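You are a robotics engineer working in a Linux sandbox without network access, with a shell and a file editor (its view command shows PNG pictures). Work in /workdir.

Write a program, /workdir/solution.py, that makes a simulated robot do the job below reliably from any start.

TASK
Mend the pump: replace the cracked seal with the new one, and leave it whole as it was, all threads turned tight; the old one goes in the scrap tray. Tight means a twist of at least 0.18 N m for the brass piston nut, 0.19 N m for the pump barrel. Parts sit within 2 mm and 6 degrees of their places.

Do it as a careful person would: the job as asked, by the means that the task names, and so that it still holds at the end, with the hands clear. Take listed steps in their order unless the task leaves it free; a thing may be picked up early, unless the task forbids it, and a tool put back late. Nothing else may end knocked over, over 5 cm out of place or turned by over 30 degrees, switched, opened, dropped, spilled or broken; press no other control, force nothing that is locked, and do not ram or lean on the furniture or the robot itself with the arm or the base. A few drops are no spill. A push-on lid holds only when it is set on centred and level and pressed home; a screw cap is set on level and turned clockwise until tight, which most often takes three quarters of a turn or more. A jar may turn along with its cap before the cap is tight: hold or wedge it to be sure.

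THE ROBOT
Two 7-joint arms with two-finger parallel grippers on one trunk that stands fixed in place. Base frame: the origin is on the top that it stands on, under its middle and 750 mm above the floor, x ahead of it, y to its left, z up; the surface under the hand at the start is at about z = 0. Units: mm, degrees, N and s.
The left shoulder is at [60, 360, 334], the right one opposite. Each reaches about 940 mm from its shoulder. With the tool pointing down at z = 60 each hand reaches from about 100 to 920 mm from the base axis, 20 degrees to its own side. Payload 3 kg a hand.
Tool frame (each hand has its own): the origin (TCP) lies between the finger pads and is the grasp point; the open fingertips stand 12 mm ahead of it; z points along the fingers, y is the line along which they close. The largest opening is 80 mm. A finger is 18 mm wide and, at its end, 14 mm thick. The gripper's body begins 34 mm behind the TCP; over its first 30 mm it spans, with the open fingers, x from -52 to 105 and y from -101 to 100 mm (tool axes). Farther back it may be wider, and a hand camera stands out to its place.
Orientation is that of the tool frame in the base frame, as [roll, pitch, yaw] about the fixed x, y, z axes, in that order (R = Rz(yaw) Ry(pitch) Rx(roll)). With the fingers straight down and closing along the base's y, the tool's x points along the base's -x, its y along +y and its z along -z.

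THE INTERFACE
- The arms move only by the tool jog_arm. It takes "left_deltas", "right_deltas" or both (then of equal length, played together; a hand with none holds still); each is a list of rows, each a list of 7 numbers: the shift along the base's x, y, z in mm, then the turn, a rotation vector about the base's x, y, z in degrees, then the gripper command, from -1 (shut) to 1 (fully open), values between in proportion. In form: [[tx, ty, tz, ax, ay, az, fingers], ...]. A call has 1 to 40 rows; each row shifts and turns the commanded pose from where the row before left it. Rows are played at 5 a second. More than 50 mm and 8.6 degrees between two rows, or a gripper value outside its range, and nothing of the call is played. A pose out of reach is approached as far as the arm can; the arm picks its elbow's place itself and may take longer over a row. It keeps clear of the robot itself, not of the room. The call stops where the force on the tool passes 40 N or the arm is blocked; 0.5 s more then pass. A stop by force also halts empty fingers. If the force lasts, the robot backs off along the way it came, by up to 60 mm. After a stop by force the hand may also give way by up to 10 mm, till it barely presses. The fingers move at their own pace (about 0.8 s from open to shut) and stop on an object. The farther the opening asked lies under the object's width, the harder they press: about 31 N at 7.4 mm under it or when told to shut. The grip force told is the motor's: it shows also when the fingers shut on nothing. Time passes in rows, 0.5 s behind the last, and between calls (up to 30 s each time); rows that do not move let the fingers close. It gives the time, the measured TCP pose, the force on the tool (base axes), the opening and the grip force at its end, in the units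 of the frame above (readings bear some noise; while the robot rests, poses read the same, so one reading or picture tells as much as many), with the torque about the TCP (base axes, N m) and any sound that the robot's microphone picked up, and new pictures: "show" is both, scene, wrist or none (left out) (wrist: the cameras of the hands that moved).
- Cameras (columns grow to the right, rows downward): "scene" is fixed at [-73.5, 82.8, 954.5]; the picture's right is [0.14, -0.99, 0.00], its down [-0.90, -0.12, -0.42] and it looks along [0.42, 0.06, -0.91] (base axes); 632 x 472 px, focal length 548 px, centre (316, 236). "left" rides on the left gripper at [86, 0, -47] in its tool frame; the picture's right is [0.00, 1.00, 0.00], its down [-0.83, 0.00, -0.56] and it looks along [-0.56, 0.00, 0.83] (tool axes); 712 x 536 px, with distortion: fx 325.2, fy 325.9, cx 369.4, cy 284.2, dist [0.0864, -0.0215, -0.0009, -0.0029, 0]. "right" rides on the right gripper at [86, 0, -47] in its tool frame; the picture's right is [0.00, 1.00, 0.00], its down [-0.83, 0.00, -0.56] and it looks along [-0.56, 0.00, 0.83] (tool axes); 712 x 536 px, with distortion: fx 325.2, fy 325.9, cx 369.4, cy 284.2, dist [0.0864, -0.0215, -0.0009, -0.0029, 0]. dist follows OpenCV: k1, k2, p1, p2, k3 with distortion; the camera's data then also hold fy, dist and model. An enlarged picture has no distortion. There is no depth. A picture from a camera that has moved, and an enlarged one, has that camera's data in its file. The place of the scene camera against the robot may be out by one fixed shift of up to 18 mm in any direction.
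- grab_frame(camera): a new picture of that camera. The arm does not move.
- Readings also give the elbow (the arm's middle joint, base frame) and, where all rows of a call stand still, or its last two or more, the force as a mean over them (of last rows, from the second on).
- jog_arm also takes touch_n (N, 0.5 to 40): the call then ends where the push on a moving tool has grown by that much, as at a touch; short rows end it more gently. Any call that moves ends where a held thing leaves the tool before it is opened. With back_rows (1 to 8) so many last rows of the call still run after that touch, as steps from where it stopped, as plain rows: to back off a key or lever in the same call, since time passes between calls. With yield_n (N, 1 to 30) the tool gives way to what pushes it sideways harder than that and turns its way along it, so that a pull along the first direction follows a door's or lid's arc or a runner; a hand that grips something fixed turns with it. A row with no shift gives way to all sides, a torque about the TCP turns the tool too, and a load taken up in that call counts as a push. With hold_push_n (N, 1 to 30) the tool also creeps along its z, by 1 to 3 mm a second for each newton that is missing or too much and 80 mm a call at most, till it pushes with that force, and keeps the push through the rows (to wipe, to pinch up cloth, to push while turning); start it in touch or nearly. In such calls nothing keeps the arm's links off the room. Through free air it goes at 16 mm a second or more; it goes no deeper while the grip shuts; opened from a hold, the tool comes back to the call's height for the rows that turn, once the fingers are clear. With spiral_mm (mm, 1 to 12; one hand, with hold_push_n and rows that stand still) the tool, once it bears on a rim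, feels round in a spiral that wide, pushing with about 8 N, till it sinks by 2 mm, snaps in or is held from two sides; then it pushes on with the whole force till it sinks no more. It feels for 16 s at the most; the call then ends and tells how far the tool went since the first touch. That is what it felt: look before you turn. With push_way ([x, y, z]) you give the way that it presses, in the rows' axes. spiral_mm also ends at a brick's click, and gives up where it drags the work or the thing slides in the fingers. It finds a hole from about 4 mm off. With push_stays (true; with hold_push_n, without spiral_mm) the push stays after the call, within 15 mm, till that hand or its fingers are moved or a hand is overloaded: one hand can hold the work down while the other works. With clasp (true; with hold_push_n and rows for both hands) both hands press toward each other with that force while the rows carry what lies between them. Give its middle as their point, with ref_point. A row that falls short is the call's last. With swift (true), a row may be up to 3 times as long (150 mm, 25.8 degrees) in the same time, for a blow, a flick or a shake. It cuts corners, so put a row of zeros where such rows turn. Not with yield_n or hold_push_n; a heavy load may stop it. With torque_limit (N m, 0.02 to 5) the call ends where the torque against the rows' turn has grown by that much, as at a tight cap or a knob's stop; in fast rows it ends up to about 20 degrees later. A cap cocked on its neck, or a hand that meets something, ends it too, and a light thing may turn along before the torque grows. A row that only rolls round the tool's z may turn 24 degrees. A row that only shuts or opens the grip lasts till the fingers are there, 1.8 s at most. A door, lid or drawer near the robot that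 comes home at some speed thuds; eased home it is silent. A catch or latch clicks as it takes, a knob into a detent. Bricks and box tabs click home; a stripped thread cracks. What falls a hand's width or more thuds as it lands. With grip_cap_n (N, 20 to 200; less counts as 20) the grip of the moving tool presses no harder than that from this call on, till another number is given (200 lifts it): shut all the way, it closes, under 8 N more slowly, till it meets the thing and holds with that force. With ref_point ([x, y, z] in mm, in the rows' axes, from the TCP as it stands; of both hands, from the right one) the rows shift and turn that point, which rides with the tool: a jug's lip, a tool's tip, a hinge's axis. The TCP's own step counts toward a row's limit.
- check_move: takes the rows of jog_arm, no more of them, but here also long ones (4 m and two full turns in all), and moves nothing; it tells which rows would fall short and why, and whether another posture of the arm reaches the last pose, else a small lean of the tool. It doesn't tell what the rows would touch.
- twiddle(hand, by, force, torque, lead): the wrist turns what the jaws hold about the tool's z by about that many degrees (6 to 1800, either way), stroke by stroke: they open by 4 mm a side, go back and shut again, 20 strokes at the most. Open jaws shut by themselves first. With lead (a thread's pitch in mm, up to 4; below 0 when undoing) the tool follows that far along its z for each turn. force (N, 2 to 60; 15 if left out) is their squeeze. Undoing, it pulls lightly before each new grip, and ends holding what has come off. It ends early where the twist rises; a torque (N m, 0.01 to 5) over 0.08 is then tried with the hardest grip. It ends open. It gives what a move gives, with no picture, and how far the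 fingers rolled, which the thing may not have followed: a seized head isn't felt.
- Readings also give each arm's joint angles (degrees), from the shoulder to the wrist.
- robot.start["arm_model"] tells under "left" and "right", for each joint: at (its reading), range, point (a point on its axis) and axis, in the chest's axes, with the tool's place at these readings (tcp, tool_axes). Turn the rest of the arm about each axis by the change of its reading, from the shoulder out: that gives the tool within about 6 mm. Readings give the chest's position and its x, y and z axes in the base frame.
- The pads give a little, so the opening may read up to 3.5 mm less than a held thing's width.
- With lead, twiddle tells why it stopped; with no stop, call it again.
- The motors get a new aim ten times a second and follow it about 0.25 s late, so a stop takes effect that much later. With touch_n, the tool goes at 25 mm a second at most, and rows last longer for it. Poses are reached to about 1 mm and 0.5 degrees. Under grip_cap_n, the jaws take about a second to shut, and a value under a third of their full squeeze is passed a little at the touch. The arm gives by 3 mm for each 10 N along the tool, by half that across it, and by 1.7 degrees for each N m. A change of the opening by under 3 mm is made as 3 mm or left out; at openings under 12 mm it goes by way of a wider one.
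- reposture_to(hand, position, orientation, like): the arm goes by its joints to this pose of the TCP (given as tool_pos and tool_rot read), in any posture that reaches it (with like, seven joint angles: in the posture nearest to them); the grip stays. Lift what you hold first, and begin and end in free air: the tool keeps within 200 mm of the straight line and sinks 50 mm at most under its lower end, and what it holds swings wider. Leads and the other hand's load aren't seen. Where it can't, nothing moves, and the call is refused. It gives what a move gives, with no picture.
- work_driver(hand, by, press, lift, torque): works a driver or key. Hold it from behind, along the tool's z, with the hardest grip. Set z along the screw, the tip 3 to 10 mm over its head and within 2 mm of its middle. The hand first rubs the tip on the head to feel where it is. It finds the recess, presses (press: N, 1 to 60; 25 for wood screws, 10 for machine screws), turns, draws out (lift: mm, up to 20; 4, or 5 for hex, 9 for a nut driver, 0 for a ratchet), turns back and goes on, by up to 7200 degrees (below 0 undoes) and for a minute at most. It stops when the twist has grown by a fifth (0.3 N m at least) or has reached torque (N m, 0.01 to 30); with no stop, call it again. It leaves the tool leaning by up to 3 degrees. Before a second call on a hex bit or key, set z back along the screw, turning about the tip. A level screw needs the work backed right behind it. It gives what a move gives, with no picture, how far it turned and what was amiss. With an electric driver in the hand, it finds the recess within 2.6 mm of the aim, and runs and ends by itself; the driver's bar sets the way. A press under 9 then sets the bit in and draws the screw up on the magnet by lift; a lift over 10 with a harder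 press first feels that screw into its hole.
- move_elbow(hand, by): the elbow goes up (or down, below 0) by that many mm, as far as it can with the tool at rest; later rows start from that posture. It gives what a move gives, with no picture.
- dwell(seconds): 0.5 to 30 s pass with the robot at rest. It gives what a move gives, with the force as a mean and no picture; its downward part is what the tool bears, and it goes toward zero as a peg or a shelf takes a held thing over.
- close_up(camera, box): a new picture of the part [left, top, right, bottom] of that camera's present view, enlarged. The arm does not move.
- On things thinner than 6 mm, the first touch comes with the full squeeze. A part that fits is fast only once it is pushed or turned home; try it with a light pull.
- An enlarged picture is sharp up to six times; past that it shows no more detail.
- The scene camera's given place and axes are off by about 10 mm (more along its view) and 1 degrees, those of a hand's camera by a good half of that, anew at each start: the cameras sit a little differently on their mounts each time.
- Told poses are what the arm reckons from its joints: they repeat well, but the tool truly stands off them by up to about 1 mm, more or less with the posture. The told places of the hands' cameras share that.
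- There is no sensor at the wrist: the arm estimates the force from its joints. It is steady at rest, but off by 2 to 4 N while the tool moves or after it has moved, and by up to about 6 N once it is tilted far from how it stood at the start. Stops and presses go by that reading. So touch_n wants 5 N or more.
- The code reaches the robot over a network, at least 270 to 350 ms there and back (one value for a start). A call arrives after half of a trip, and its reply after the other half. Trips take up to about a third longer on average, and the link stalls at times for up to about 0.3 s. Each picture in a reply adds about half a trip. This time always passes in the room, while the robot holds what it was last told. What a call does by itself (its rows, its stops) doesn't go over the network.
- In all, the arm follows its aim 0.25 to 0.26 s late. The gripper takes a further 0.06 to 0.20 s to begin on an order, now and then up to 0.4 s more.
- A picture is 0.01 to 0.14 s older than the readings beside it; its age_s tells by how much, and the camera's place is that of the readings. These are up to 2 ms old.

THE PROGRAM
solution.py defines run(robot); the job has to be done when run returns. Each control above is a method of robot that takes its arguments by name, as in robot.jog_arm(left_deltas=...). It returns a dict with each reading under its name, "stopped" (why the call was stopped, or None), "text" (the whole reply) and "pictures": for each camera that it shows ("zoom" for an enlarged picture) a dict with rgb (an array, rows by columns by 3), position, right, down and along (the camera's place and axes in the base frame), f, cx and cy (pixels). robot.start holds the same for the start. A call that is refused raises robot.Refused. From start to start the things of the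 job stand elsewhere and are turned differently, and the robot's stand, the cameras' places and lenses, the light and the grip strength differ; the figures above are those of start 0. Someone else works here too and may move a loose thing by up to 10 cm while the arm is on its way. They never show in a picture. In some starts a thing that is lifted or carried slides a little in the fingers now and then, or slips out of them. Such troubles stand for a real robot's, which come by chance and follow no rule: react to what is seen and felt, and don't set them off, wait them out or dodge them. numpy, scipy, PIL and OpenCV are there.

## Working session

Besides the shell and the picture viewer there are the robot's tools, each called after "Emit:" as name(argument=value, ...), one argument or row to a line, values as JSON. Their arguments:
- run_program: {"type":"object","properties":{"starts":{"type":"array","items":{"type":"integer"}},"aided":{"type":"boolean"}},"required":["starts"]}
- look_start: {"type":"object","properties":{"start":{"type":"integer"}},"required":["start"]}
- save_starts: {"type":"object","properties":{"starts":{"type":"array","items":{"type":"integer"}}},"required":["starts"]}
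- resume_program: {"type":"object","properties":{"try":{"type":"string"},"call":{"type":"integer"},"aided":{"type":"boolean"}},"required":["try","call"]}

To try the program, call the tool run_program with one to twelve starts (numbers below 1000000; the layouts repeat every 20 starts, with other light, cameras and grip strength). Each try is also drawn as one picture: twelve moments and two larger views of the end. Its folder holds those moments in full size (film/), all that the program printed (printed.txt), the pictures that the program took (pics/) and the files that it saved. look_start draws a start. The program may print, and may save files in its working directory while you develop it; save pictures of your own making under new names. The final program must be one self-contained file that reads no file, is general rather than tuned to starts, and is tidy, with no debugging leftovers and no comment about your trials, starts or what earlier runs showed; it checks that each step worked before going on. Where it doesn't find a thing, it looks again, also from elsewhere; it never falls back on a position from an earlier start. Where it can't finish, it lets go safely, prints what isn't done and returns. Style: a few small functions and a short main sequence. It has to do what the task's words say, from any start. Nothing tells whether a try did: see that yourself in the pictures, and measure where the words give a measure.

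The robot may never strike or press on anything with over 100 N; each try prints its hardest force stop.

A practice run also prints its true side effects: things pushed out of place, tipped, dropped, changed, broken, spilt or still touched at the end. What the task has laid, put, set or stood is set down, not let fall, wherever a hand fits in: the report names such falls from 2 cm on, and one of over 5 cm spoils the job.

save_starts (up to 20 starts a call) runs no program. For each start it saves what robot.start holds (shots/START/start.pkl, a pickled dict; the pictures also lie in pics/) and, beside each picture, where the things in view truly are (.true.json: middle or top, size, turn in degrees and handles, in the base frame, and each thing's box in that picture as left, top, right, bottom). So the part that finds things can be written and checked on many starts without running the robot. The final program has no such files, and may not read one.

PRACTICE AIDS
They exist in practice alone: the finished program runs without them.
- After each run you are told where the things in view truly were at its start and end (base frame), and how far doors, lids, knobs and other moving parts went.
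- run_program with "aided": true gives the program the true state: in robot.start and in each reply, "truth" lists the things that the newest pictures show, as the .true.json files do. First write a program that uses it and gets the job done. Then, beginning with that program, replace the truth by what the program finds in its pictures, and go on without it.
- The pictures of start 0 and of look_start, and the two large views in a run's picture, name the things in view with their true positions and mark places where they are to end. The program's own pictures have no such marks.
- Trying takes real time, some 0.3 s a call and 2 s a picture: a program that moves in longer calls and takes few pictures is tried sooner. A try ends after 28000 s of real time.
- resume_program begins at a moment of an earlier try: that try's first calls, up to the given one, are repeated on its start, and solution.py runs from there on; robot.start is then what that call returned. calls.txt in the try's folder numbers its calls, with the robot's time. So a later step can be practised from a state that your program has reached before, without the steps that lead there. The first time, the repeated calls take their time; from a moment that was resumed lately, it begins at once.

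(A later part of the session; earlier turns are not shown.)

```bash
cd /workdir && ls dev runs | tail -60 && wc -l dev/core.py && sed -n 1,330p dev/core.py
```

```text
017_start22
017_start24
017_start26
017_start29
017_start31
017_start32
017_start33
017_start34
017_start36
018_start30
018_start33
018_start40
018_start41
018_start45
018_start46
018_start51
018_start56
018_start61
018_start66
018_start71
018_start76
019_start31
020_start31
021_start31
022_start31
023_start31
024_start31
025_start45
026_start71
027_start71
028_start41
029_start71
030_start102
030_start105
030_start106
030_start109
030_start111
030_start112
030_start113
030_start114
030_start115
030_start116
030_start117
030_start119
031_start102
032_start102
033_start22
034_start102
035_start120
035_start121
035_start122
035_start123
035_start124
035_start127
035_start128
035_start130
035_start132
035_start134
035_start136
035_start138
1244 dev/core.py
"""Mend the foot pump: swap its cracked seal for the new one and screw it together again.

Lengths are in mm and angles in degrees, in the robot's base frame. A part's place is that
of its foot, the middle of the end that it stands on.
"""
from contextlib import suppress
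from dataclasses import dataclass
from itertools import accumulate, groupby, product
from typing import NamedTuple

import cv2
import numpy as np
from scipy import ndimage
from scipy.optimize import least_squares, minimize
from scipy.spatial.transform import Rotation


# ---------------------------------------------------------------- the parts

@dataclass(frozen=True)
class Part:
    """A turned part, told by (radius, height) pairs."""
    name: str
    colour: str
    profile: tuple       # its half section
    rings: tuple         # its circular edges
    walls: tuple         # its upright outer faces: (radius, from, to)
    rests: tuple         # how it may lie on the bench: (lean from upright, its middle's height)
    width: float         # across the place where it is gripped
    grip: float          # the TCP's height over its foot
    low_grip: float      # the same for a hand that leaves room for the other one
    seat: float          # its foot's height in the whole pump
    pitch: float = 0.0
    thread: float = 0.0  # how far over its seat it rests when unscrewed
    tight: float = 0.0   # the least twist that counts as tight, N m
    squeeze: float = 0   # a grip that slips well before its thread is harmed, N

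    @property
    def radius(self):
        return max(r for r, _ in self.profile)

    @property
    def height(self):
        return max(z for _, z in self.profile)

    @property
    def opening(self):
        """How wide the fingers open for it."""
        return 2 * self.radius + 14

    @property
    def hull(self):
        """Points on its surface."""
        return np.array([(r * np.cos(a), r * np.sin(a), z)
                         for r, z in self.profile for a in np.radians(range(0, 360, 20))])


CUP = ((3.3, 0), (21.3, 0), (22, 1.1), (22.3, 11.7), (21, 14), (19.6, 14), (18.4, 3), (3.3, 3))
CUP_RINGS = ((22, 1.1), (22.3, 11.7), (21, 14), (19.6, 14), (3.3, 3), (3.3, 0))
CUP_RESTS = ((0, 7), (180, 7), (90, 22.2))
OLD = Part('cracked seal', 'grey', CUP, CUP_RINGS, (), CUP_RESTS, width=44, grip=14.5, low_grip=-1, seat=87)
NEW = Part('new seal', 'orange', CUP, CUP_RINGS, (), CUP_RESTS, width=44, grip=14.5, low_grip=-1, seat=87)
NUT = Part('nut', 'yellow',
           ((0, 0), (17, 0), (17, 2.7), (6, 2.7), (6, 15), (12.1, 15), (12.1, 26), (0, 26)),
           ((17.1, 0.5), (17.1, 2.8), (12.1, 15), (12.1, 26), (3.1, 26), (3.1, 0)), ((12.1, 15, 26),),
           ((0, 13), (180, 13), (102, 14.5)),
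           width=24, grip=25, low_grip=-1.5, seat=90, pitch=1, thread=6, tight=0.18, squeeze=33)
BARREL = Part('barrel', 'blue',
              ((0, 0), (25.5, 0), (25.5, 93.5), (23, 96), (3, 96), (3, 108), (0, 108)),
              ((25.5, 0), (25.5, 93.5), (23, 96), (3, 108)), ((25.5, 0, 93.5), (3, 99, 108)),
              ((0, 54), (90, 25.5)),
              width=51, grip=87, low_grip=42, seat=30, pitch=2, thread=5.5, tight=0.19, squeeze=20)
STUD_TOP = 103
TRAY_FLOOR = 4
TRAY_SIZE = (100, 120)
TRAY_COLOUR = 'yellow'
LOW_THINGS = 27          # the pump's frame and the tray are no higher than this
LEAFLET_TOP, LEAFLET_SLOPE = 270, 2.1
OVER_ALL = 300           # from this height on, the hand passes over the leaflet
ROUND_TRUNK = 230        # from this far ahead on, the hand turns clear of the trunk
MEETING = (430, 0, 450)  # where one hand passes a part to the other, if the wall leaves room
ELBOW_OUT = (35, -70, -42, 145, -40, 97, -78)   # the joints of a parked arm
SURE = 0.6               # a part counts as seen if this share of its outline shows
LIGHT_GRIP = 20          # N
TRIES = 8

# Bounds on log(red / green) and log(green / blue), less those of the bench's wood.
COLOURS = {'wood': ((-0.09, -0.14), (0.10, 0.16)),
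           'blue': ((-3.0, -3.0), (-0.38, -0.5)),
           'orange': ((0.10, -0.02), (0.45, 1.0)),
           'yellow': ((-0.2, 0.18), (0.2, 3.0)),
           'grey': ((-0.45, -0.65), (-0.11, -0.17))}

CELL, LEVEL = 3.0, 5.0
GRID = np.dstack(np.meshgrid(np.arange(-90, 630, CELL), np.arange(-390, 390, CELL), 0.0, indexing='ij'))
UP = np.array([0.0, 0.0, 1.0])
UPRIGHT = Rotation.identity()
DOWNWARD = Rotation.from_euler('y', 180, degrees=True)


class Mishap(Exception):
    """A step went wrong and may be tried again."""


class Stuck(Exception):
    """The job can't go on."""


def unit(vectors):
    return vectors / np.linalg.norm(vectors, axis=-1, keepdims=True)


def apart(a, b):
    """The level distance between places."""
    return np.linalg.norm(np.asarray(a)[..., :2] - np.asarray(b)[..., :2], axis=-1)


def at_height(place, z):
    return np.array([place[0], place[1], z], float)


def about(axis, angle):
    return Rotation.from_euler(axis, angle, degrees=True)


class Pose(NamedTuple):
    """The tool pointing down, then leaning away from its camera by tilt, sideways by bank, and turned by yaw."""
    place: np.ndarray
    yaw: float
    tilt: float = 0.0
    bank: float = 0.0

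    @property
    def turn(self):
        return about('yxz', (self.tilt, self.bank, self.yaw)) * DOWNWARD

    def at(self, z):
        return self._replace(place=at_height(self.place, z))

    def above(self, z):
        return self.at(max(self.place[2], z))

    def raised(self, by):
        return self._replace(place=self.place + by * UP)

    def ahead(self, x):
        return self._replace(place=np.maximum(self.place, (x, -np.inf, -np.inf)))


class Sighting(NamedTuple):
    """Where a part is, and the share of its outline that bore that out."""
    foot: np.ndarray
    lean: Rotation = UPRIGHT
    quality: float = 0.0

    @property
    def axis(self):
        return self.lean.apply(UP)

    @property
    def angle(self):
        """How far the part leans from upright."""
        return np.degrees(np.arccos(np.clip(self.axis[2], -1, 1)))

    @property
    def heading(self):
        """Which way it leans."""
        return np.degrees(np.arctan2(self.axis[1], self.axis[0]))

    @property
    def fallen(self):
        return self.angle > 12

    @property
    def lying(self):
        return 45 < self.angle < 135

    def hull(self, part):
        return self.foot + self.lean.apply(part.hull)


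def best(sightings):
    return max(sightings, key=lambda sighting: sighting.quality)


def attitudes(part, angle, middle):
    """The part with its middle here, leaning by this angle in every direction."""
    step = 400 / max(part.height, 2 * part.radius) if angle % 180 else 360
    leans = (about('z', heading) * about('y', angle) for heading in np.arange(0, 360, step))
    return [Sighting(middle - lean.apply(part.height / 2 * UP), lean) for lean in leans]


def waypoints(poses, shift, turn):
    """Poses along straight lines through these, at most shift and turn apart."""
    path = []
    for a, b in zip(poses, poses[1:]):
        count = max(np.linalg.norm(b.place - a.place) / shift, np.abs(np.subtract(b[1:], a[1:])).sum() / turn)
        for share in np.linspace(0, 1, int(count) + 2)[1:]:
            path.append(Pose(*(p + share * (q - p) for p, q in zip(a, b))))
    return path


# ---------------------------------------------------------------- pictures

def sample(image, pixels):
    """The image's values at these pixels; zero outside it."""
    flat = pixels.reshape(-1, pixels.shape[-2], 2).astype(np.float32)
    values = cv2.remap(image, flat, None, cv2.INTER_LINEAR)
    return values.reshape(pixels.shape[:-1] + image.shape[2:])


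class View:
    """A picture, with its camera's place put right by fix: a shift and a turn in its own axes."""

    def __init__(self, picture, fix):
        self.picture = picture
        told = np.array([picture['right'], picture['down'], picture['along']], float)
        self.origin = picture['position'] + fix[:3] @ told
        self.axes = Rotation.from_rotvec(fix[3:], degrees=True).as_matrix() @ told
        self.size = np.array(picture['rgb'].shape[1::-1])

    def local(self, points):
        return (points - self.origin) @ self.axes.T

    def pixels(self, points):
        lens, local = self.picture, self.local(points)
        x, y = np.moveaxis(local[..., :2] / np.maximum(local[..., 2:], 1), -1, 0)
        if 'dist' in lens:
            k1, k2, p1, p2, k3 = lens['dist']
            r2 = np.minimum(x * x + y * y, 3)
            bend = 1 + r2 * (k1 + r2 * (k2 + r2 * k3)) + 2 * p1 * y + 2 * p2 * x
            x, y = x * bend + p2 * r2, y * bend + p1 * r2
        return np.stack([lens['cx'] + lens['f'] * x, lens['cy'] + lens.get('fy', lens['f']) * y], -1)

    def behind(self, point, z):
        """Where the line of sight through the point comes to height z."""
        return self.origin + (point - self.origin) * (z - self.origin[2]) / (point[2] - self.origin[2])

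    def shows(self, points):
        pixels = self.pixels(points)
        return ((pixels > 2) & (pixels < self.size - 3)).all(-1)

    def shades(self, blur):
        """Log brightness, log(red / green) and log(green / blue)."""
        r, g, b = np.moveaxis(np.log(self.picture['rgb'].astype(np.float32) + 4), -1, 0)
        return cv2.GaussianBlur(np.dstack([(r + g + b) / 3, r - g, g - b]), (0, 0), blur)

    def slopes(self, blur):
        """The structure tensor (xx, xy, yy) of the shades."""
        shades = self.shades(blur)
        gx, gy = (cv2.Sobel(shades, -1, *way) * (blur / 8) for way in ((1, 0), (0, 1)))
        return np.dstack([(gx * gx).sum(-1), (gx * gy).sum(-1), (gy * gy).sum(-1)])

    def tints(self, height):
        """The colour ratios over the bench's grid, seen as if it lay at this height."""
        return sample(self.shades(1.0), self.pixels(GRID + height * UP))[..., 1:]

    def mask(self, colour, wood, height):
        """The grid's cells that show this colour."""
        low, high = COLOURS[colour]
        tints = self.tints(height) - wood
        return ((tints > low) & (tints < high)).all(-1) & self.shows(GRID + height * UP)


def wood_tint(view):
    tints = view.tints(0)[apart(GRID, (200, 0)) < 220]
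    return np.median(tints[tints[:, 1] > 0.22], axis=0)


def blobs(mask, least, most):
    """The grid's places in each patch of the mask whose area lies within these bounds."""
    labels, count = ndimage.label(ndimage.binary_opening(ndimage.binary_closing(mask)))
    patches = (GRID[labels == label] for label in range(1, count + 1))
    return [patch for patch in patches if least < len(patch) * CELL ** 2 < most]


def edges(part, eye):
    """Points and tangents of the part's edges that show from eye, all in the part's own frame."""
    points, tangents = [], []
    for r, z in part.rings:
        a = np.linspace(0, 2 * np.pi, int(24 + 2.5 * r), endpoint=False)
        points.append(np.c_[r * np.cos(a), r * np.sin(a), z + 0 * a])
        tangents.append(np.c_[-np.sin(a), np.cos(a), 0 * a])
    for (r, low, high), side in product(part.walls, (-1, 1)):
        if np.hypot(*eye[:2]) > r:
            a = np.arctan2(eye[1], eye[0]) + side * np.arccos(r / np.hypot(*eye[:2]))
            rise = np.outer(np.arange(low, high, 3.0), UP)
            points.append(rise + [r * np.cos(a), r * np.sin(a), 0])
            tangents.append(0 * rise + UP)
    points, tangents = np.vstack(points), np.vstack(tangents)
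    section = cv2.fillPoly(np.zeros((1200, 320), np.uint8), [np.int32(np.array(part.profile) * 10)], 1)
    section = cv2.erode(section, np.ones((5, 5)))
    rays = points[:, None] + unit(eye - points)[:, None] * np.arange(0.5, 110, 0.7)[:, None]
    hidden = sample(section, 10 * np.dstack([np.hypot(rays[..., 0], rays[..., 1]), rays[..., 2]])).any(1)
    return points[~hidden], tangents[~hidden]


class Outline:
    """A part's edges as they show near a guess, to be laid on a picture's slopes."""

    def __init__(self, view, slopes, part, guess):
        self.view, self.slopes, self.part = view, slopes, part
        self.foot, self.lean = foot, lean = guess.foot, guess.lean
        self.points, tangents = edges(part, lean.inv().apply(view.origin - foot))
        self.tangents = unit(view.pixels(foot + lean.apply(self.points + 0.1 * tangents))
                             - view.pixels(foot + lean.apply(self.points)))

    def contrast(self, foot, lean):
        """How fast the picture changes across and along the edges."""
        pixels = self.view.pixels(foot[..., None, :] + lean.apply(self.points))
        (xx, xy, yy), (u, v) = np.moveaxis(sample(self.slopes, pixels), -1, 0), self.tangents.T
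        along = np.maximum(xx * u * u + 2 * xy * u * v + yy * v * v, 0)
        return np.sqrt(np.maximum(xx + yy - along, 0)), np.sqrt(along)

    def worth(self, foot, lean):
        across, along = self.contrast(foot, lean)
        return (np.sqrt(across + 0.002) - np.sqrt(along + 0.002)).mean(-1)

    def search(self, span, step):
        """Go to the best place on a grid; give its worth."""
        counts = 2 * np.ceil(np.array(span) / step / (1, 1, 1.5)).astype(int) + 1
        feet = self.foot + np.array(list(product(*(np.linspace(-r, r, n) for r, n in zip(span, counts)))))
        worths = np.concatenate([self.worth(some, self.lean) for some in np.array_split(feet, len(feet) // 900 + 1)])
        self.foot = feet[worths.argmax()]
        return worths.max()

    def settle(self, free, step):
        """Go to the best place and lean close by; free tells which of three shifts and two turns may change."""
        middle = self.part.height / 2 * UP
```

```bash
cd /workdir && sed -n 330,790p dev/core.py
```

```text
        def moved(values):
            change = np.zeros(5)
            change[free] = values
            lean = self.lean * Rotation.from_rotvec([*change[3:], 0], degrees=True)
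            return self.foot + change[:3] + self.lean.apply(middle) - lean.apply(middle), lean

        simplex = np.vstack([np.zeros(free.sum()), np.eye(free.sum()) * step])
        self.foot, self.lean = moved(minimize(lambda values: -self.worth(*moved(values)), simplex[0],
                                              method='Nelder-Mead',
                                              options=dict(initial_simplex=simplex, xatol=0.03, fatol=1e-4)).x)

    def sighting(self):
        across, along = self.contrast(self.foot, self.lean)
        shown = self.view.shows(self.foot + self.lean.apply(self.points))
        quality = (across > 2 * along + 0.008)[shown].sum() / max(shown.sum(), 0.6 * len(shown))
        return Sighting(self.foot, self.lean, quality)


def fit(view, part, guesses, reach, may_lean=False):
    """Lay the part's outline on the picture's edges, within about reach (x, y, z) of one of the guesses."""
    free = np.r_[reach, may_lean or guesses[0].lying, may_lean] > 0
    scale = view.picture['f'] / view.local(guesses[0].foot + guesses[0].axis * part.height / 2)[2]
    for blur, span in ((0.8, reach), (0.35, np.minimum(reach, 3)), (0.2, np.zeros(3))):
        slopes = view.slopes(max(blur * scale, 1.2))
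        outlines = [Outline(view, slopes, part, guess) for guess in guesses]
        outline = max(outlines, key=lambda outline: outline.search(span, 1.5 * blur))
        outline.settle(free, 1.5 * blur)
        guesses = [outline.sighting()]
    return guesses[0]


def camera_fix(pictures, foot):
    """The camera's true seat on its mount and the barrel's foot, from pictures of it on the pump."""
    fix, top = np.zeros(6), 96 * UP
    for reach in ((22, 22, 14), (4, 4, 4)):
        views = [View(picture, fix) for picture in pictures]
        sightings = [fit(view, BARREL, [Sighting(foot)], reach) for view in views]
        if min(sighting.quality for sighting in sightings) < SURE:
            raise Mishap('the barrel was not seen well')
        seen = [view.local(sighting.foot + top) for view, sighting in zip(views, sightings)]

        def misfit(values):
            errors = [values[:3] / 5, values[3:6] / 0.4]
            for picture, local in zip(pictures, seen):
                error = View(picture, values[:6]).local(at_height(values[6:], BARREL.seat) + top) - local
                depth = error @ unit(local)
                errors += [(error - depth * unit(local)) / 0.3, [depth / 0.6]]
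            return np.concatenate(errors)

        values = least_squares(misfit, np.r_[fix, foot[:2]]).x
        fix, foot = values[:6], at_height(values[6:], BARREL.seat)
    return fix, foot


# ---------------------------------------------------------------- an arm

class Arm:
    """One arm, with its hand and its hand's camera."""

    def __init__(self, robot, side):
        self.robot, self.side, self.reply = robot, side, robot.start
        self.sign = 1 if side == 'left' else -1
        self.shoulder = np.add(robot.start['arm_model'][side]['point'][0], robot.start['chest position'])
        self.lookout = Pose(np.array([290.0, 200 * self.sign, 400]), -90 * self.sign)
        self.fingers = 1.0
        self.fix = np.zeros(6)   # how its camera sits off the told place
        self.wood = None         # the bench's tint in its pictures
        self.wide = None         # its last whole picture, with the tool's place and turn
        self.pump = None         # the pump's axis by its own reckoning

    def reading(self, name):
        return np.array(self.reply[f'{self.side}_{name}'])

    @property
    def turn(self):
        return Rotation.from_euler('xyz', self.reading('tool_rot'), degrees=True)

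    @property
    def pose(self):
        """The measured pose; the last joint tells how far round its yaw is wound."""
        place, (x, y, z) = self.reading('tool_pos'), self.turn.as_matrix().T
        yaw, tilt, bank = np.degrees([np.arctan2(-y[0], y[1]), np.arctan2(x[2], -z[2]), np.arcsin(y[2])])
        wound = self.bearing(place) + self.sign * self.reading('joint angles')[6]
        return Pose(place, yaw + 360 * np.round((wound - yaw) / 360), tilt, bank)

    def bearing(self, place):
        return np.degrees(np.arctan2(place[1] - self.shoulder[1], place[0] - self.shoulder[0]))

    def yaws(self, place):
        """The yaws that the wrist takes with ease over this place."""
        return self.bearing(place) - 55 * self.sign + np.linspace(-130, 130, 21)

    def wound(self, yaws, place):
        """Those of the yaws that the wrist can take over this place, each wound as it takes it."""
        middle = self.yaws(place).mean()
        offsets = (np.subtract(yaws, middle) + 180) % 360 - 180
        return list(middle + offsets[np.abs(offsets) < 145])

    def near(self, place, z):
        """The nearest place at height z that isn't cramped against the shoulder."""
        outward = at_height(place - self.shoulder, 0)
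        return at_height(place, z) + unit(outward) * max(340 - np.linalg.norm(outward), 0)

    def rows(self, poses, shift=45, turn=7.5):
        """Rows that lead from where the tool is through the poses."""
        path = waypoints([self.pose, *poses], shift, turn)
        places = [self.pose.place] + [pose.place for pose in path]
        turns = [self.turn] + [pose.turn for pose in path]
        return [[*(q - p), *(b * a.inv()).as_rotvec(degrees=True), self.fingers]
                for p, q, a, b in zip(places, places[1:], turns, turns[1:])]

    def roll_rows(self, angle, step=23.5):
        count = int(abs(angle) / step) + 1
        return [[0, 0, 0, 0, 0, angle / count, self.fingers]] * count

    def rise_rows(self, by, count=1, way=UP):
        return [[*(way * by / count), 0, 0, 0, self.fingers]] * count

    def finger_rows(self, width):
        self.fingers = min(width / 40 - 1, 1)
        return self.rise_rows(0)

    def jog(self, rows, **options):
        """Play the rows; where the hand is to feel its way, tell whether what it felt ended them."""
        rows, feels = np.array(rows, float).tolist(), options.keys() & {'touch_n', 'torque_limit', 'spiral_mm'}
        for first in range(0, len(rows), 40):
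            self.reply = self.robot.jog_arm(**{f'{self.side}_deltas': rows[first:first + 40]}, **options)
            stopped = self.reply['stopped'] or ('out of reach' in self.reply['text'] and 'the arm fell short')
            if stopped and feels and 'left the tool' not in stopped:
                return True
            if stopped:
                raise Mishap(stopped)
        return False

    def move(self, *poses):
        self.jog(self.rows(poses))

    def creep(self, z, force, way=UP):
        """Go slowly up or down to this height, or as far along another way; tell whether something bars it."""
        stalls = 0
        while stalls < 2:
            rest = z - way @ self.pose.place
            if not self.jog(self.rise_rows(rest, int(abs(rest) / 3.5) + 1, way), touch_n=force):
                return False
            stalls += abs(z - way @ self.pose.place) > abs(rest) - 1.5
        return True

    def draw_back(self, by):
        way = self.turn.apply(-UP)
        self.creep(way @ self.pose.place + by, 15, way)

    def grasp(self, part):
        """Shut the fingers; tell whether they hold the part."""
        self.jog(self.finger_rows(0) + self.rise_rows(0), grip_cap_n=200)
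        return self.holds(part)

    def open(self, width):
        self.jog(self.finger_rows(width) + self.rise_rows(0, 2))

    def holds(self, part):
        return self.fingers < -0.9 and part.width - 4 < self.reading('width') < 2 * part.radius + 8

    def reaches(self, poses):
        rows = np.array(self.rows(poses, 200, 45)).tolist()
        return 'every row is in reach' in self.robot.check_move(**{f'{self.side}_deltas': rows})['text']

    def park(self):
        """Up and out to its own side, with the elbow swung outward, where it is in nobody's way."""
        up = self.pose.above(170)
        out = up.ahead(ROUND_TRUNK)
        self.move(up, out, out.ahead(300).at(400)._replace(tilt=0),
                  self.lookout._replace(place=np.array([330.0, 520 * self.sign, 400])))
        joints = self.reading('joint angles')
        for like in np.linspace(joints, ELBOW_OUT, int(np.abs(joints - ELBOW_OUT).max() / 20) + 1)[1:]:
            with suppress(self.robot.Refused):
                self.reply = self.robot.reposture_to(hand=self.side, position=self.reading('tool_pos').tolist(),
                                                     orientation=self.reading('tool_rot').tolist(), like=like.tolist())

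    def glance(self):
        """A whole picture of the hand's camera."""
        view = View(self.robot.grab_frame(camera=self.side)['pictures'][self.side], self.fix)
        self.wide = view, self.pose.place, self.turn
        if self.wood is None:
            self.wood = wood_tint(view)
        return view

    def close_up(self, points, margin):
        """An enlarged picture of these points and a margin round them; None if they are out of view."""
        view, place, turn = self.wide
        points = np.vstack([points + shift for shift in product((-margin, margin), repeat=3)])
        points = place + (turn * self.turn.inv()).apply(points - self.pose.place)
        if not view.shows(points.mean(0)):
            return None
        pixels = view.pixels(points)
        middle, half = (pixels.max(0) + pixels.min(0)) / 2, np.maximum(np.ptp(pixels, axis=0) / 2, (60, 45))
        box = np.clip([middle - half, middle + half], 0, view.size).astype(int).ravel().tolist()
        return View(self.robot.close_up(camera=self.side, box=box)['pictures']['zoom'], self.fix)

    def inspect(self, part, guess, reach, may_lean=False):
        """The part as seen within reach of the guess, or None."""
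        view = self.close_up(guess.hull(part), max(reach) + 3)
        seen = view and fit(view, part, [guess], reach, may_lean)
        if seen and seen.quality > SURE and (np.abs(seen.foot - guess.foot) < np.add(reach, 4)).all():
            return seen
        return None

    def examine(self, part, patch, floor, slack=0):
        """The part, however it lies, on a floor of this height give or take slack, behind the patch; or None."""
        view = self.close_up(patch + part.height / 2 * UP, 0.7 * part.radius + 5)
        if view is None:
            return None
        middle, reach = patch.mean(0) + part.height / 2 * UP, (12, 12, slack)
        seen = best(fit(view, part, attitudes(part, angle, view.behind(middle, floor + z)), reach, slack > 0)
                    for angle, z in part.rests)
        if seen.lying:
            end_for_end = Sighting(seen.foot + part.height * seen.axis, seen.lean * about('y', 180))
            seen = best([seen, fit(view, part, [end_for_end], (14, 14, slack), slack > 0)])
        return seen if seen.quality > SURE else None


# ---------------------------------------------------------------- the bench

def cells(points):
    return np.clip(np.round((points[..., :2] - GRID[0, 0, :2]) / CELL), 0, np.array(GRID.shape[:2]) - 1).astype(int)


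def hand_points(opening):
    """Points on the fingers, the body, the camera and the wrist, in the tool's frame."""
    points = [(x, side * (opening / 2 + y), z) for x, side in product((-9, 9), (-1, 1))
              for y, z in ((0, 12), (14, 12), (20, -10), (26, -30))]
    points += [(x, y, z) for half, z in ((19, -34), (33, -62), (28, -95))
               for x, y in product((-half, 0, half), np.linspace(-101, 101, 15))]
    points += product((-52, -36), np.linspace(-32, 32, 5), (-34, -64))
    points += product(np.linspace(35, 108, 6), (-13, 13), (-34, -64))
    circle = np.exp(1j * np.radians(range(0, 360, 30)))
    points += [(c.real, c.imag, z) for c, z in product(55 * circle, (-100, -140))]
    points += [(x + c.real, y, c.imag - 210) for c, x, y in product(55 * circle, (-88, 88), (-45, 0, 45))]
    return np.array(points, float)


class Bench:
    """What has been seen of the bench and of the things on it."""

    def __init__(self):
        self.bare = np.zeros(GRID.shape[:2], bool)
        self.pump = None     # a place on its axis
        self.tray = None     # its rim's corners
        self.parts = {}      # part: Sighting

    @property
    def wall(self):
        """How far ahead the bench is seen to go."""
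        return GRID[self.bare.sum(1) > 20, 0, 0].max(initial=0) + 2 * CELL

    def on_pump(self, part):
        seen = self.parts[part]
        return apart(seen.foot, self.pump) < 5 and seen.foot[2] > LOW_THINGS - 2 and not seen.fallen

    def top(self, part):
        return self.parts[part].hull(part)[:, 2].max()

    def pump_top(self):
        return max([STUD_TOP] + [self.top(part) for part in self.parts if self.on_pump(part)])

    def in_tray(self, part):
        corners = self.tray[:, :2].astype(np.float32)
        return cv2.pointPolygonTest(corners, self.parts[part].foot[:2].tolist(), True) > 15

    def taken(self, part, seen):
        """Whether another part is known to lie on the bench where this one seems to be."""
        return any(apart(seen.hull(part).mean(0), known.hull(other).mean(0)) < 22
                   for other, known in self.parts.items() if other is not part and not self.on_pump(other))

    def tray_patches(self):
        """Small squares that cover the tray's floor."""
        middle, sides = at_height(self.tray.mean(0), 0), np.diff(self.tray[:3], axis=0)
        square = np.array(list(product((-0.15, 0.15), repeat=2)))
        return [middle + (square + shift) @ sides for shift in product(np.linspace(-0.27, 0.27, 4), repeat=2)]

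    def note(self, view, wood):
        """Take in where this view shows bare wood."""
        self.bare |= ndimage.binary_opening(ndimage.binary_closing(view.mask('wood', wood, 0)), iterations=2)

    def under_tray(self):
        cover = np.zeros(self.bare.shape, np.uint8)
        if self.tray is not None:
            cv2.fillPoly(cover, [cells(self.tray)[:, ::-1].astype(np.int32)], 1)
        return cover > 0

    def heights(self):
        """How high the things stand over each cell, but for the pump's parts.

        What is wide and stands behind the pump is the leaflet, which leans back.
        """
        tray = self.under_tray()
        behind = ndimage.binary_fill_holes(~self.bare & ~tray & (GRID[..., 0] > self.pump[0] + 50))
        leaflet = np.logical_or.accumulate(ndimage.binary_opening(behind, np.ones((25, 25))))
        low = (~self.bare | tray) & ~ndimage.binary_erosion(tray, iterations=2)
        heights = np.clip(LEAFLET_SLOPE * CELL * leaflet.cumsum(0), LOW_THINGS * low, LEAFLET_TOP)
        return np.where(GRID[..., 0] < self.wall, heights, np.inf)

    def room(self, aim=None):
        """For each level and cell, how far it is to the nearest thing but the one that stands at aim."""
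        heights = self.heights()
        things = [(self.pump[None], BARREL.radius, self.pump_top())]
        things += [(seen.foot + np.outer(np.linspace(0, part.height, 6), seen.axis), part.radius, self.top(part))
                   for part, seen in self.parts.items() if not self.on_pump(part)]
        for spine, radius, top in things:
            aimed = aim is not None and apart(spine, aim).min() < 15
            heights[apart(GRID[:, :, None], spine).min(-1) < radius + 6 * aimed] = 0 if aimed else top
        return CELL * np.minimum([cv2.distanceTransform((heights <= level).astype(np.uint8), cv2.DIST_L2, 5)
                                  for level in np.arange(0, LEAFLET_TOP + LEVEL, LEVEL)], 100)

    def free_spots(self, part, arms):
        """Bare places to set the part down on, the handiest first."""
        room = self.room()
        others = [self.tray.mean(0)] + [seen.foot for other, seen in self.parts.items() if other is not part]
        x, y = GRID[..., 0], GRID[..., 1]
        lacks = [part.radius + 35 - room[0], 4 * (120 - room[int(50 / LEVEL)]),
                 150 - x, 3 * (np.abs(y) - 220), 210 - np.hypot(x, y)]
        lacks += [70 + 0.7 * part.height - apart(GRID, other) for other in others]
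        lacks += [240 - apart(np.abs(GRID), np.abs(arms[0].shoulder))]
        lacks += [np.abs(apart(GRID, arm.shoulder) - 500) - 140 for arm in arms]
        cost = apart(GRID, self.pump) + 4 * np.maximum(lacks, 0).sum(0)
        cost[(room[0] < part.radius + 18) | self.under_tray()] = np.inf
        spots = []
        while len(spots) < 12 and np.isfinite(cost).any():
            spots.append(GRID[np.unravel_index(cost.argmin(), cost.shape)])
            cost[apart(GRID, spots[-1]) < 40] = np.inf
        return spots


def clearance(room, points, poses):
    """How near the hand's points come to anything in these poses."""
    points = np.vstack([pose.place + pose.turn.apply(points) for pose in poses])
    if points[:, 2].min() < -1:
        return 0.0
    rows, columns = cells(points).T
    return room[np.clip(points[:, 2] // LEVEL, 0, len(room) - 1).astype(int), rows, columns].min()


# ---------------------------------------------------------------- handling things

class Hold(NamedTuple):
    """A part in the hand: its foot in the tool's frame, and the tool's tilt that sets it down.

    A fallen part is taken at along from its foot; foot then stands for the point on the bench under there.
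    """
    part: Part
    foot: np.ndarray
    tilt: float
    upright: bool = True
    along: float = 0.0

    def pose(self, foot, yaw):
        pose = Pose(foot, yaw, self.tilt)
        return pose._replace(place=foot - pose.turn.apply(self.foot))


def usual_hold(part, tilt=0.0):
    grip = part.grip + 0.1 * abs(tilt)
    return Hold(part, Pose(UP, 0, tilt).turn.inv().apply(-grip * UP), tilt)


def fallen_hold(part, seen, along, tilt):
    turn = Pose(UP, 0, tilt).turn
    grip = (seen.foot + along * seen.axis)[2] - seen.hull(part)[:, 2].min()
    least = 2 - turn.apply(hand_points(part.opening))[:, 2].min()
    return Hold(part, turn.inv().apply(-max(grip, least) * UP), tilt, False, along)


def fitting_yaws(hold, seen, spins):
    """The yaws, at these spins from the fallen part's heading, at which the open fingers go round it."""
    hull = seen.hull(hold.part) - seen.foot - hold.along * seen.axis
    return [yaw for yaw in seen.heading + np.array(spins)
            if np.abs(about('z', -yaw).apply(hull)[:, 1]).max() < hold.part.opening / 2 - 2]


class Fitter:
    """Both arms at the bench; one works while the other is parked."""

    def __init__(self, robot):
        self.arms = [Arm(robot, 'left'), Arm(robot, 'right')]
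        self.bench = Bench()
        self.arm = self.main = self.hold = None

    def use(self, arm):
        if arm is not self.arm:
            for idle in [self.arm] if self.arm else self.arms:
                idle.park()
            self.arm = arm
            arm.move(arm.lookout)
        return arm

    def turns(self):
        """The arms, the one at work first; while it holds something, that one alone."""
        return [self.arm] if self.hold else sorted(self.arms, key=lambda arm: arm is not self.arm)

    def over(self, pose):
        """The pose, lifted till the hand and its load pass over everything."""
        load = 0 if self.hold is None else np.linalg.norm(self.hold.foot)
        top = max([STUD_TOP] + [self.bench.top(part) for part in self.bench.parts])
        return pose.above(top + max(load, 14) + 12).above(150)

    def ways(self, pose, height):
        """Up to at least this height, across and down to the pose: straight, and round the trunk."""
        up, over = self.over(self.arm.pose).above(height), self.over(pose).above(height)
        yield [up, over, pose]
        if min(up.place[0], over.place[0]) < ROUND_TRUNK:
            yield [up, up.ahead(ROUND_TRUNK), over.ahead(ROUND_TRUNK), over, pose]

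    def route(self, poses, opening, aim=None):
        """The roomiest way to one of the poses that the working arm can go with ease, or None."""
        room, points, yaw, options = self.bench.room(aim), hand_points(opening), self.arm.pose.yaw, []
        for pose in poses:
            for height in (0, OVER_ALL):
                gaps = [(clearance(room, points, waypoints(way, 30, 30)), way) for way in self.ways(pose, height)]
                clear = [(0.02 * abs(pose.yaw - yaw) + len(way) + 0.1 * height - min(gap, 25), way)
                         for gap, way in gaps if gap > 2]
                if clear:
                    options += clear
                    break
        options.sort(key=lambda option: option[0])
        return next((way for spare, (_, way) in product((8, 0), options)
                     if self.arm.reaches(way + [way[-1].raised(-spare)])), None)

    def way_to(self, hold, foot, yaws=None):
        """A route that ends with the part at foot between the fingers, or None."""
        poses = [hold.pose(foot, yaw) for yaw in (self.arm.yaws(foot) if yaws is None else yaws)]
        return self.route(poses, hold.part.opening, foot)

    def free_spot(self, hold, arms):
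        """A bare place, handy for these arms, that the working one can bring the part to; or None."""
        return next((spot for spot in self.bench.free_spots(hold.part, arms) if self.way_to(hold, spot)), None)

    # -- looking

    def glance(self):
        view = self.arm.glance()
        self.bench.note(view, self.arm.wood)
        return view

    def vantages(self, place):
        """Bring a camera over the place, from several sides, and then to one lookout after another."""
        for arm in self.turns():
            for spot, z in ((place, 170), (place, 280), (arm.lookout.place, 400), ((300, 0, 0), 330)):
                spot = self.use(arm).near(spot, z)
                poses = [Pose(spot, yaw) for yaw in arm.yaws(spot)[1::3]]
                while way := self.route(poses, 80):
                    arm.move(*way)
                    yield
                    poses = [pose for pose in poses if abs(pose.yaw - way[-1].yaw) > 100]

    def sightings(self, part):
        """Look where the part was, on the pump, and wherever its colour shows; each look gives it or None."""
        arm, bench = self.arm, self.bench
        if part in bench.parts:
            yield arm.inspect(part, bench.parts[part], (7, 7, 6 * bench.on_pump(part)))
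        mounted = Sighting(at_height(bench.pump, part.seat + part.thread))
        may_be_on = not (part is NEW and OLD in bench.parts and bench.on_pump(OLD))
```

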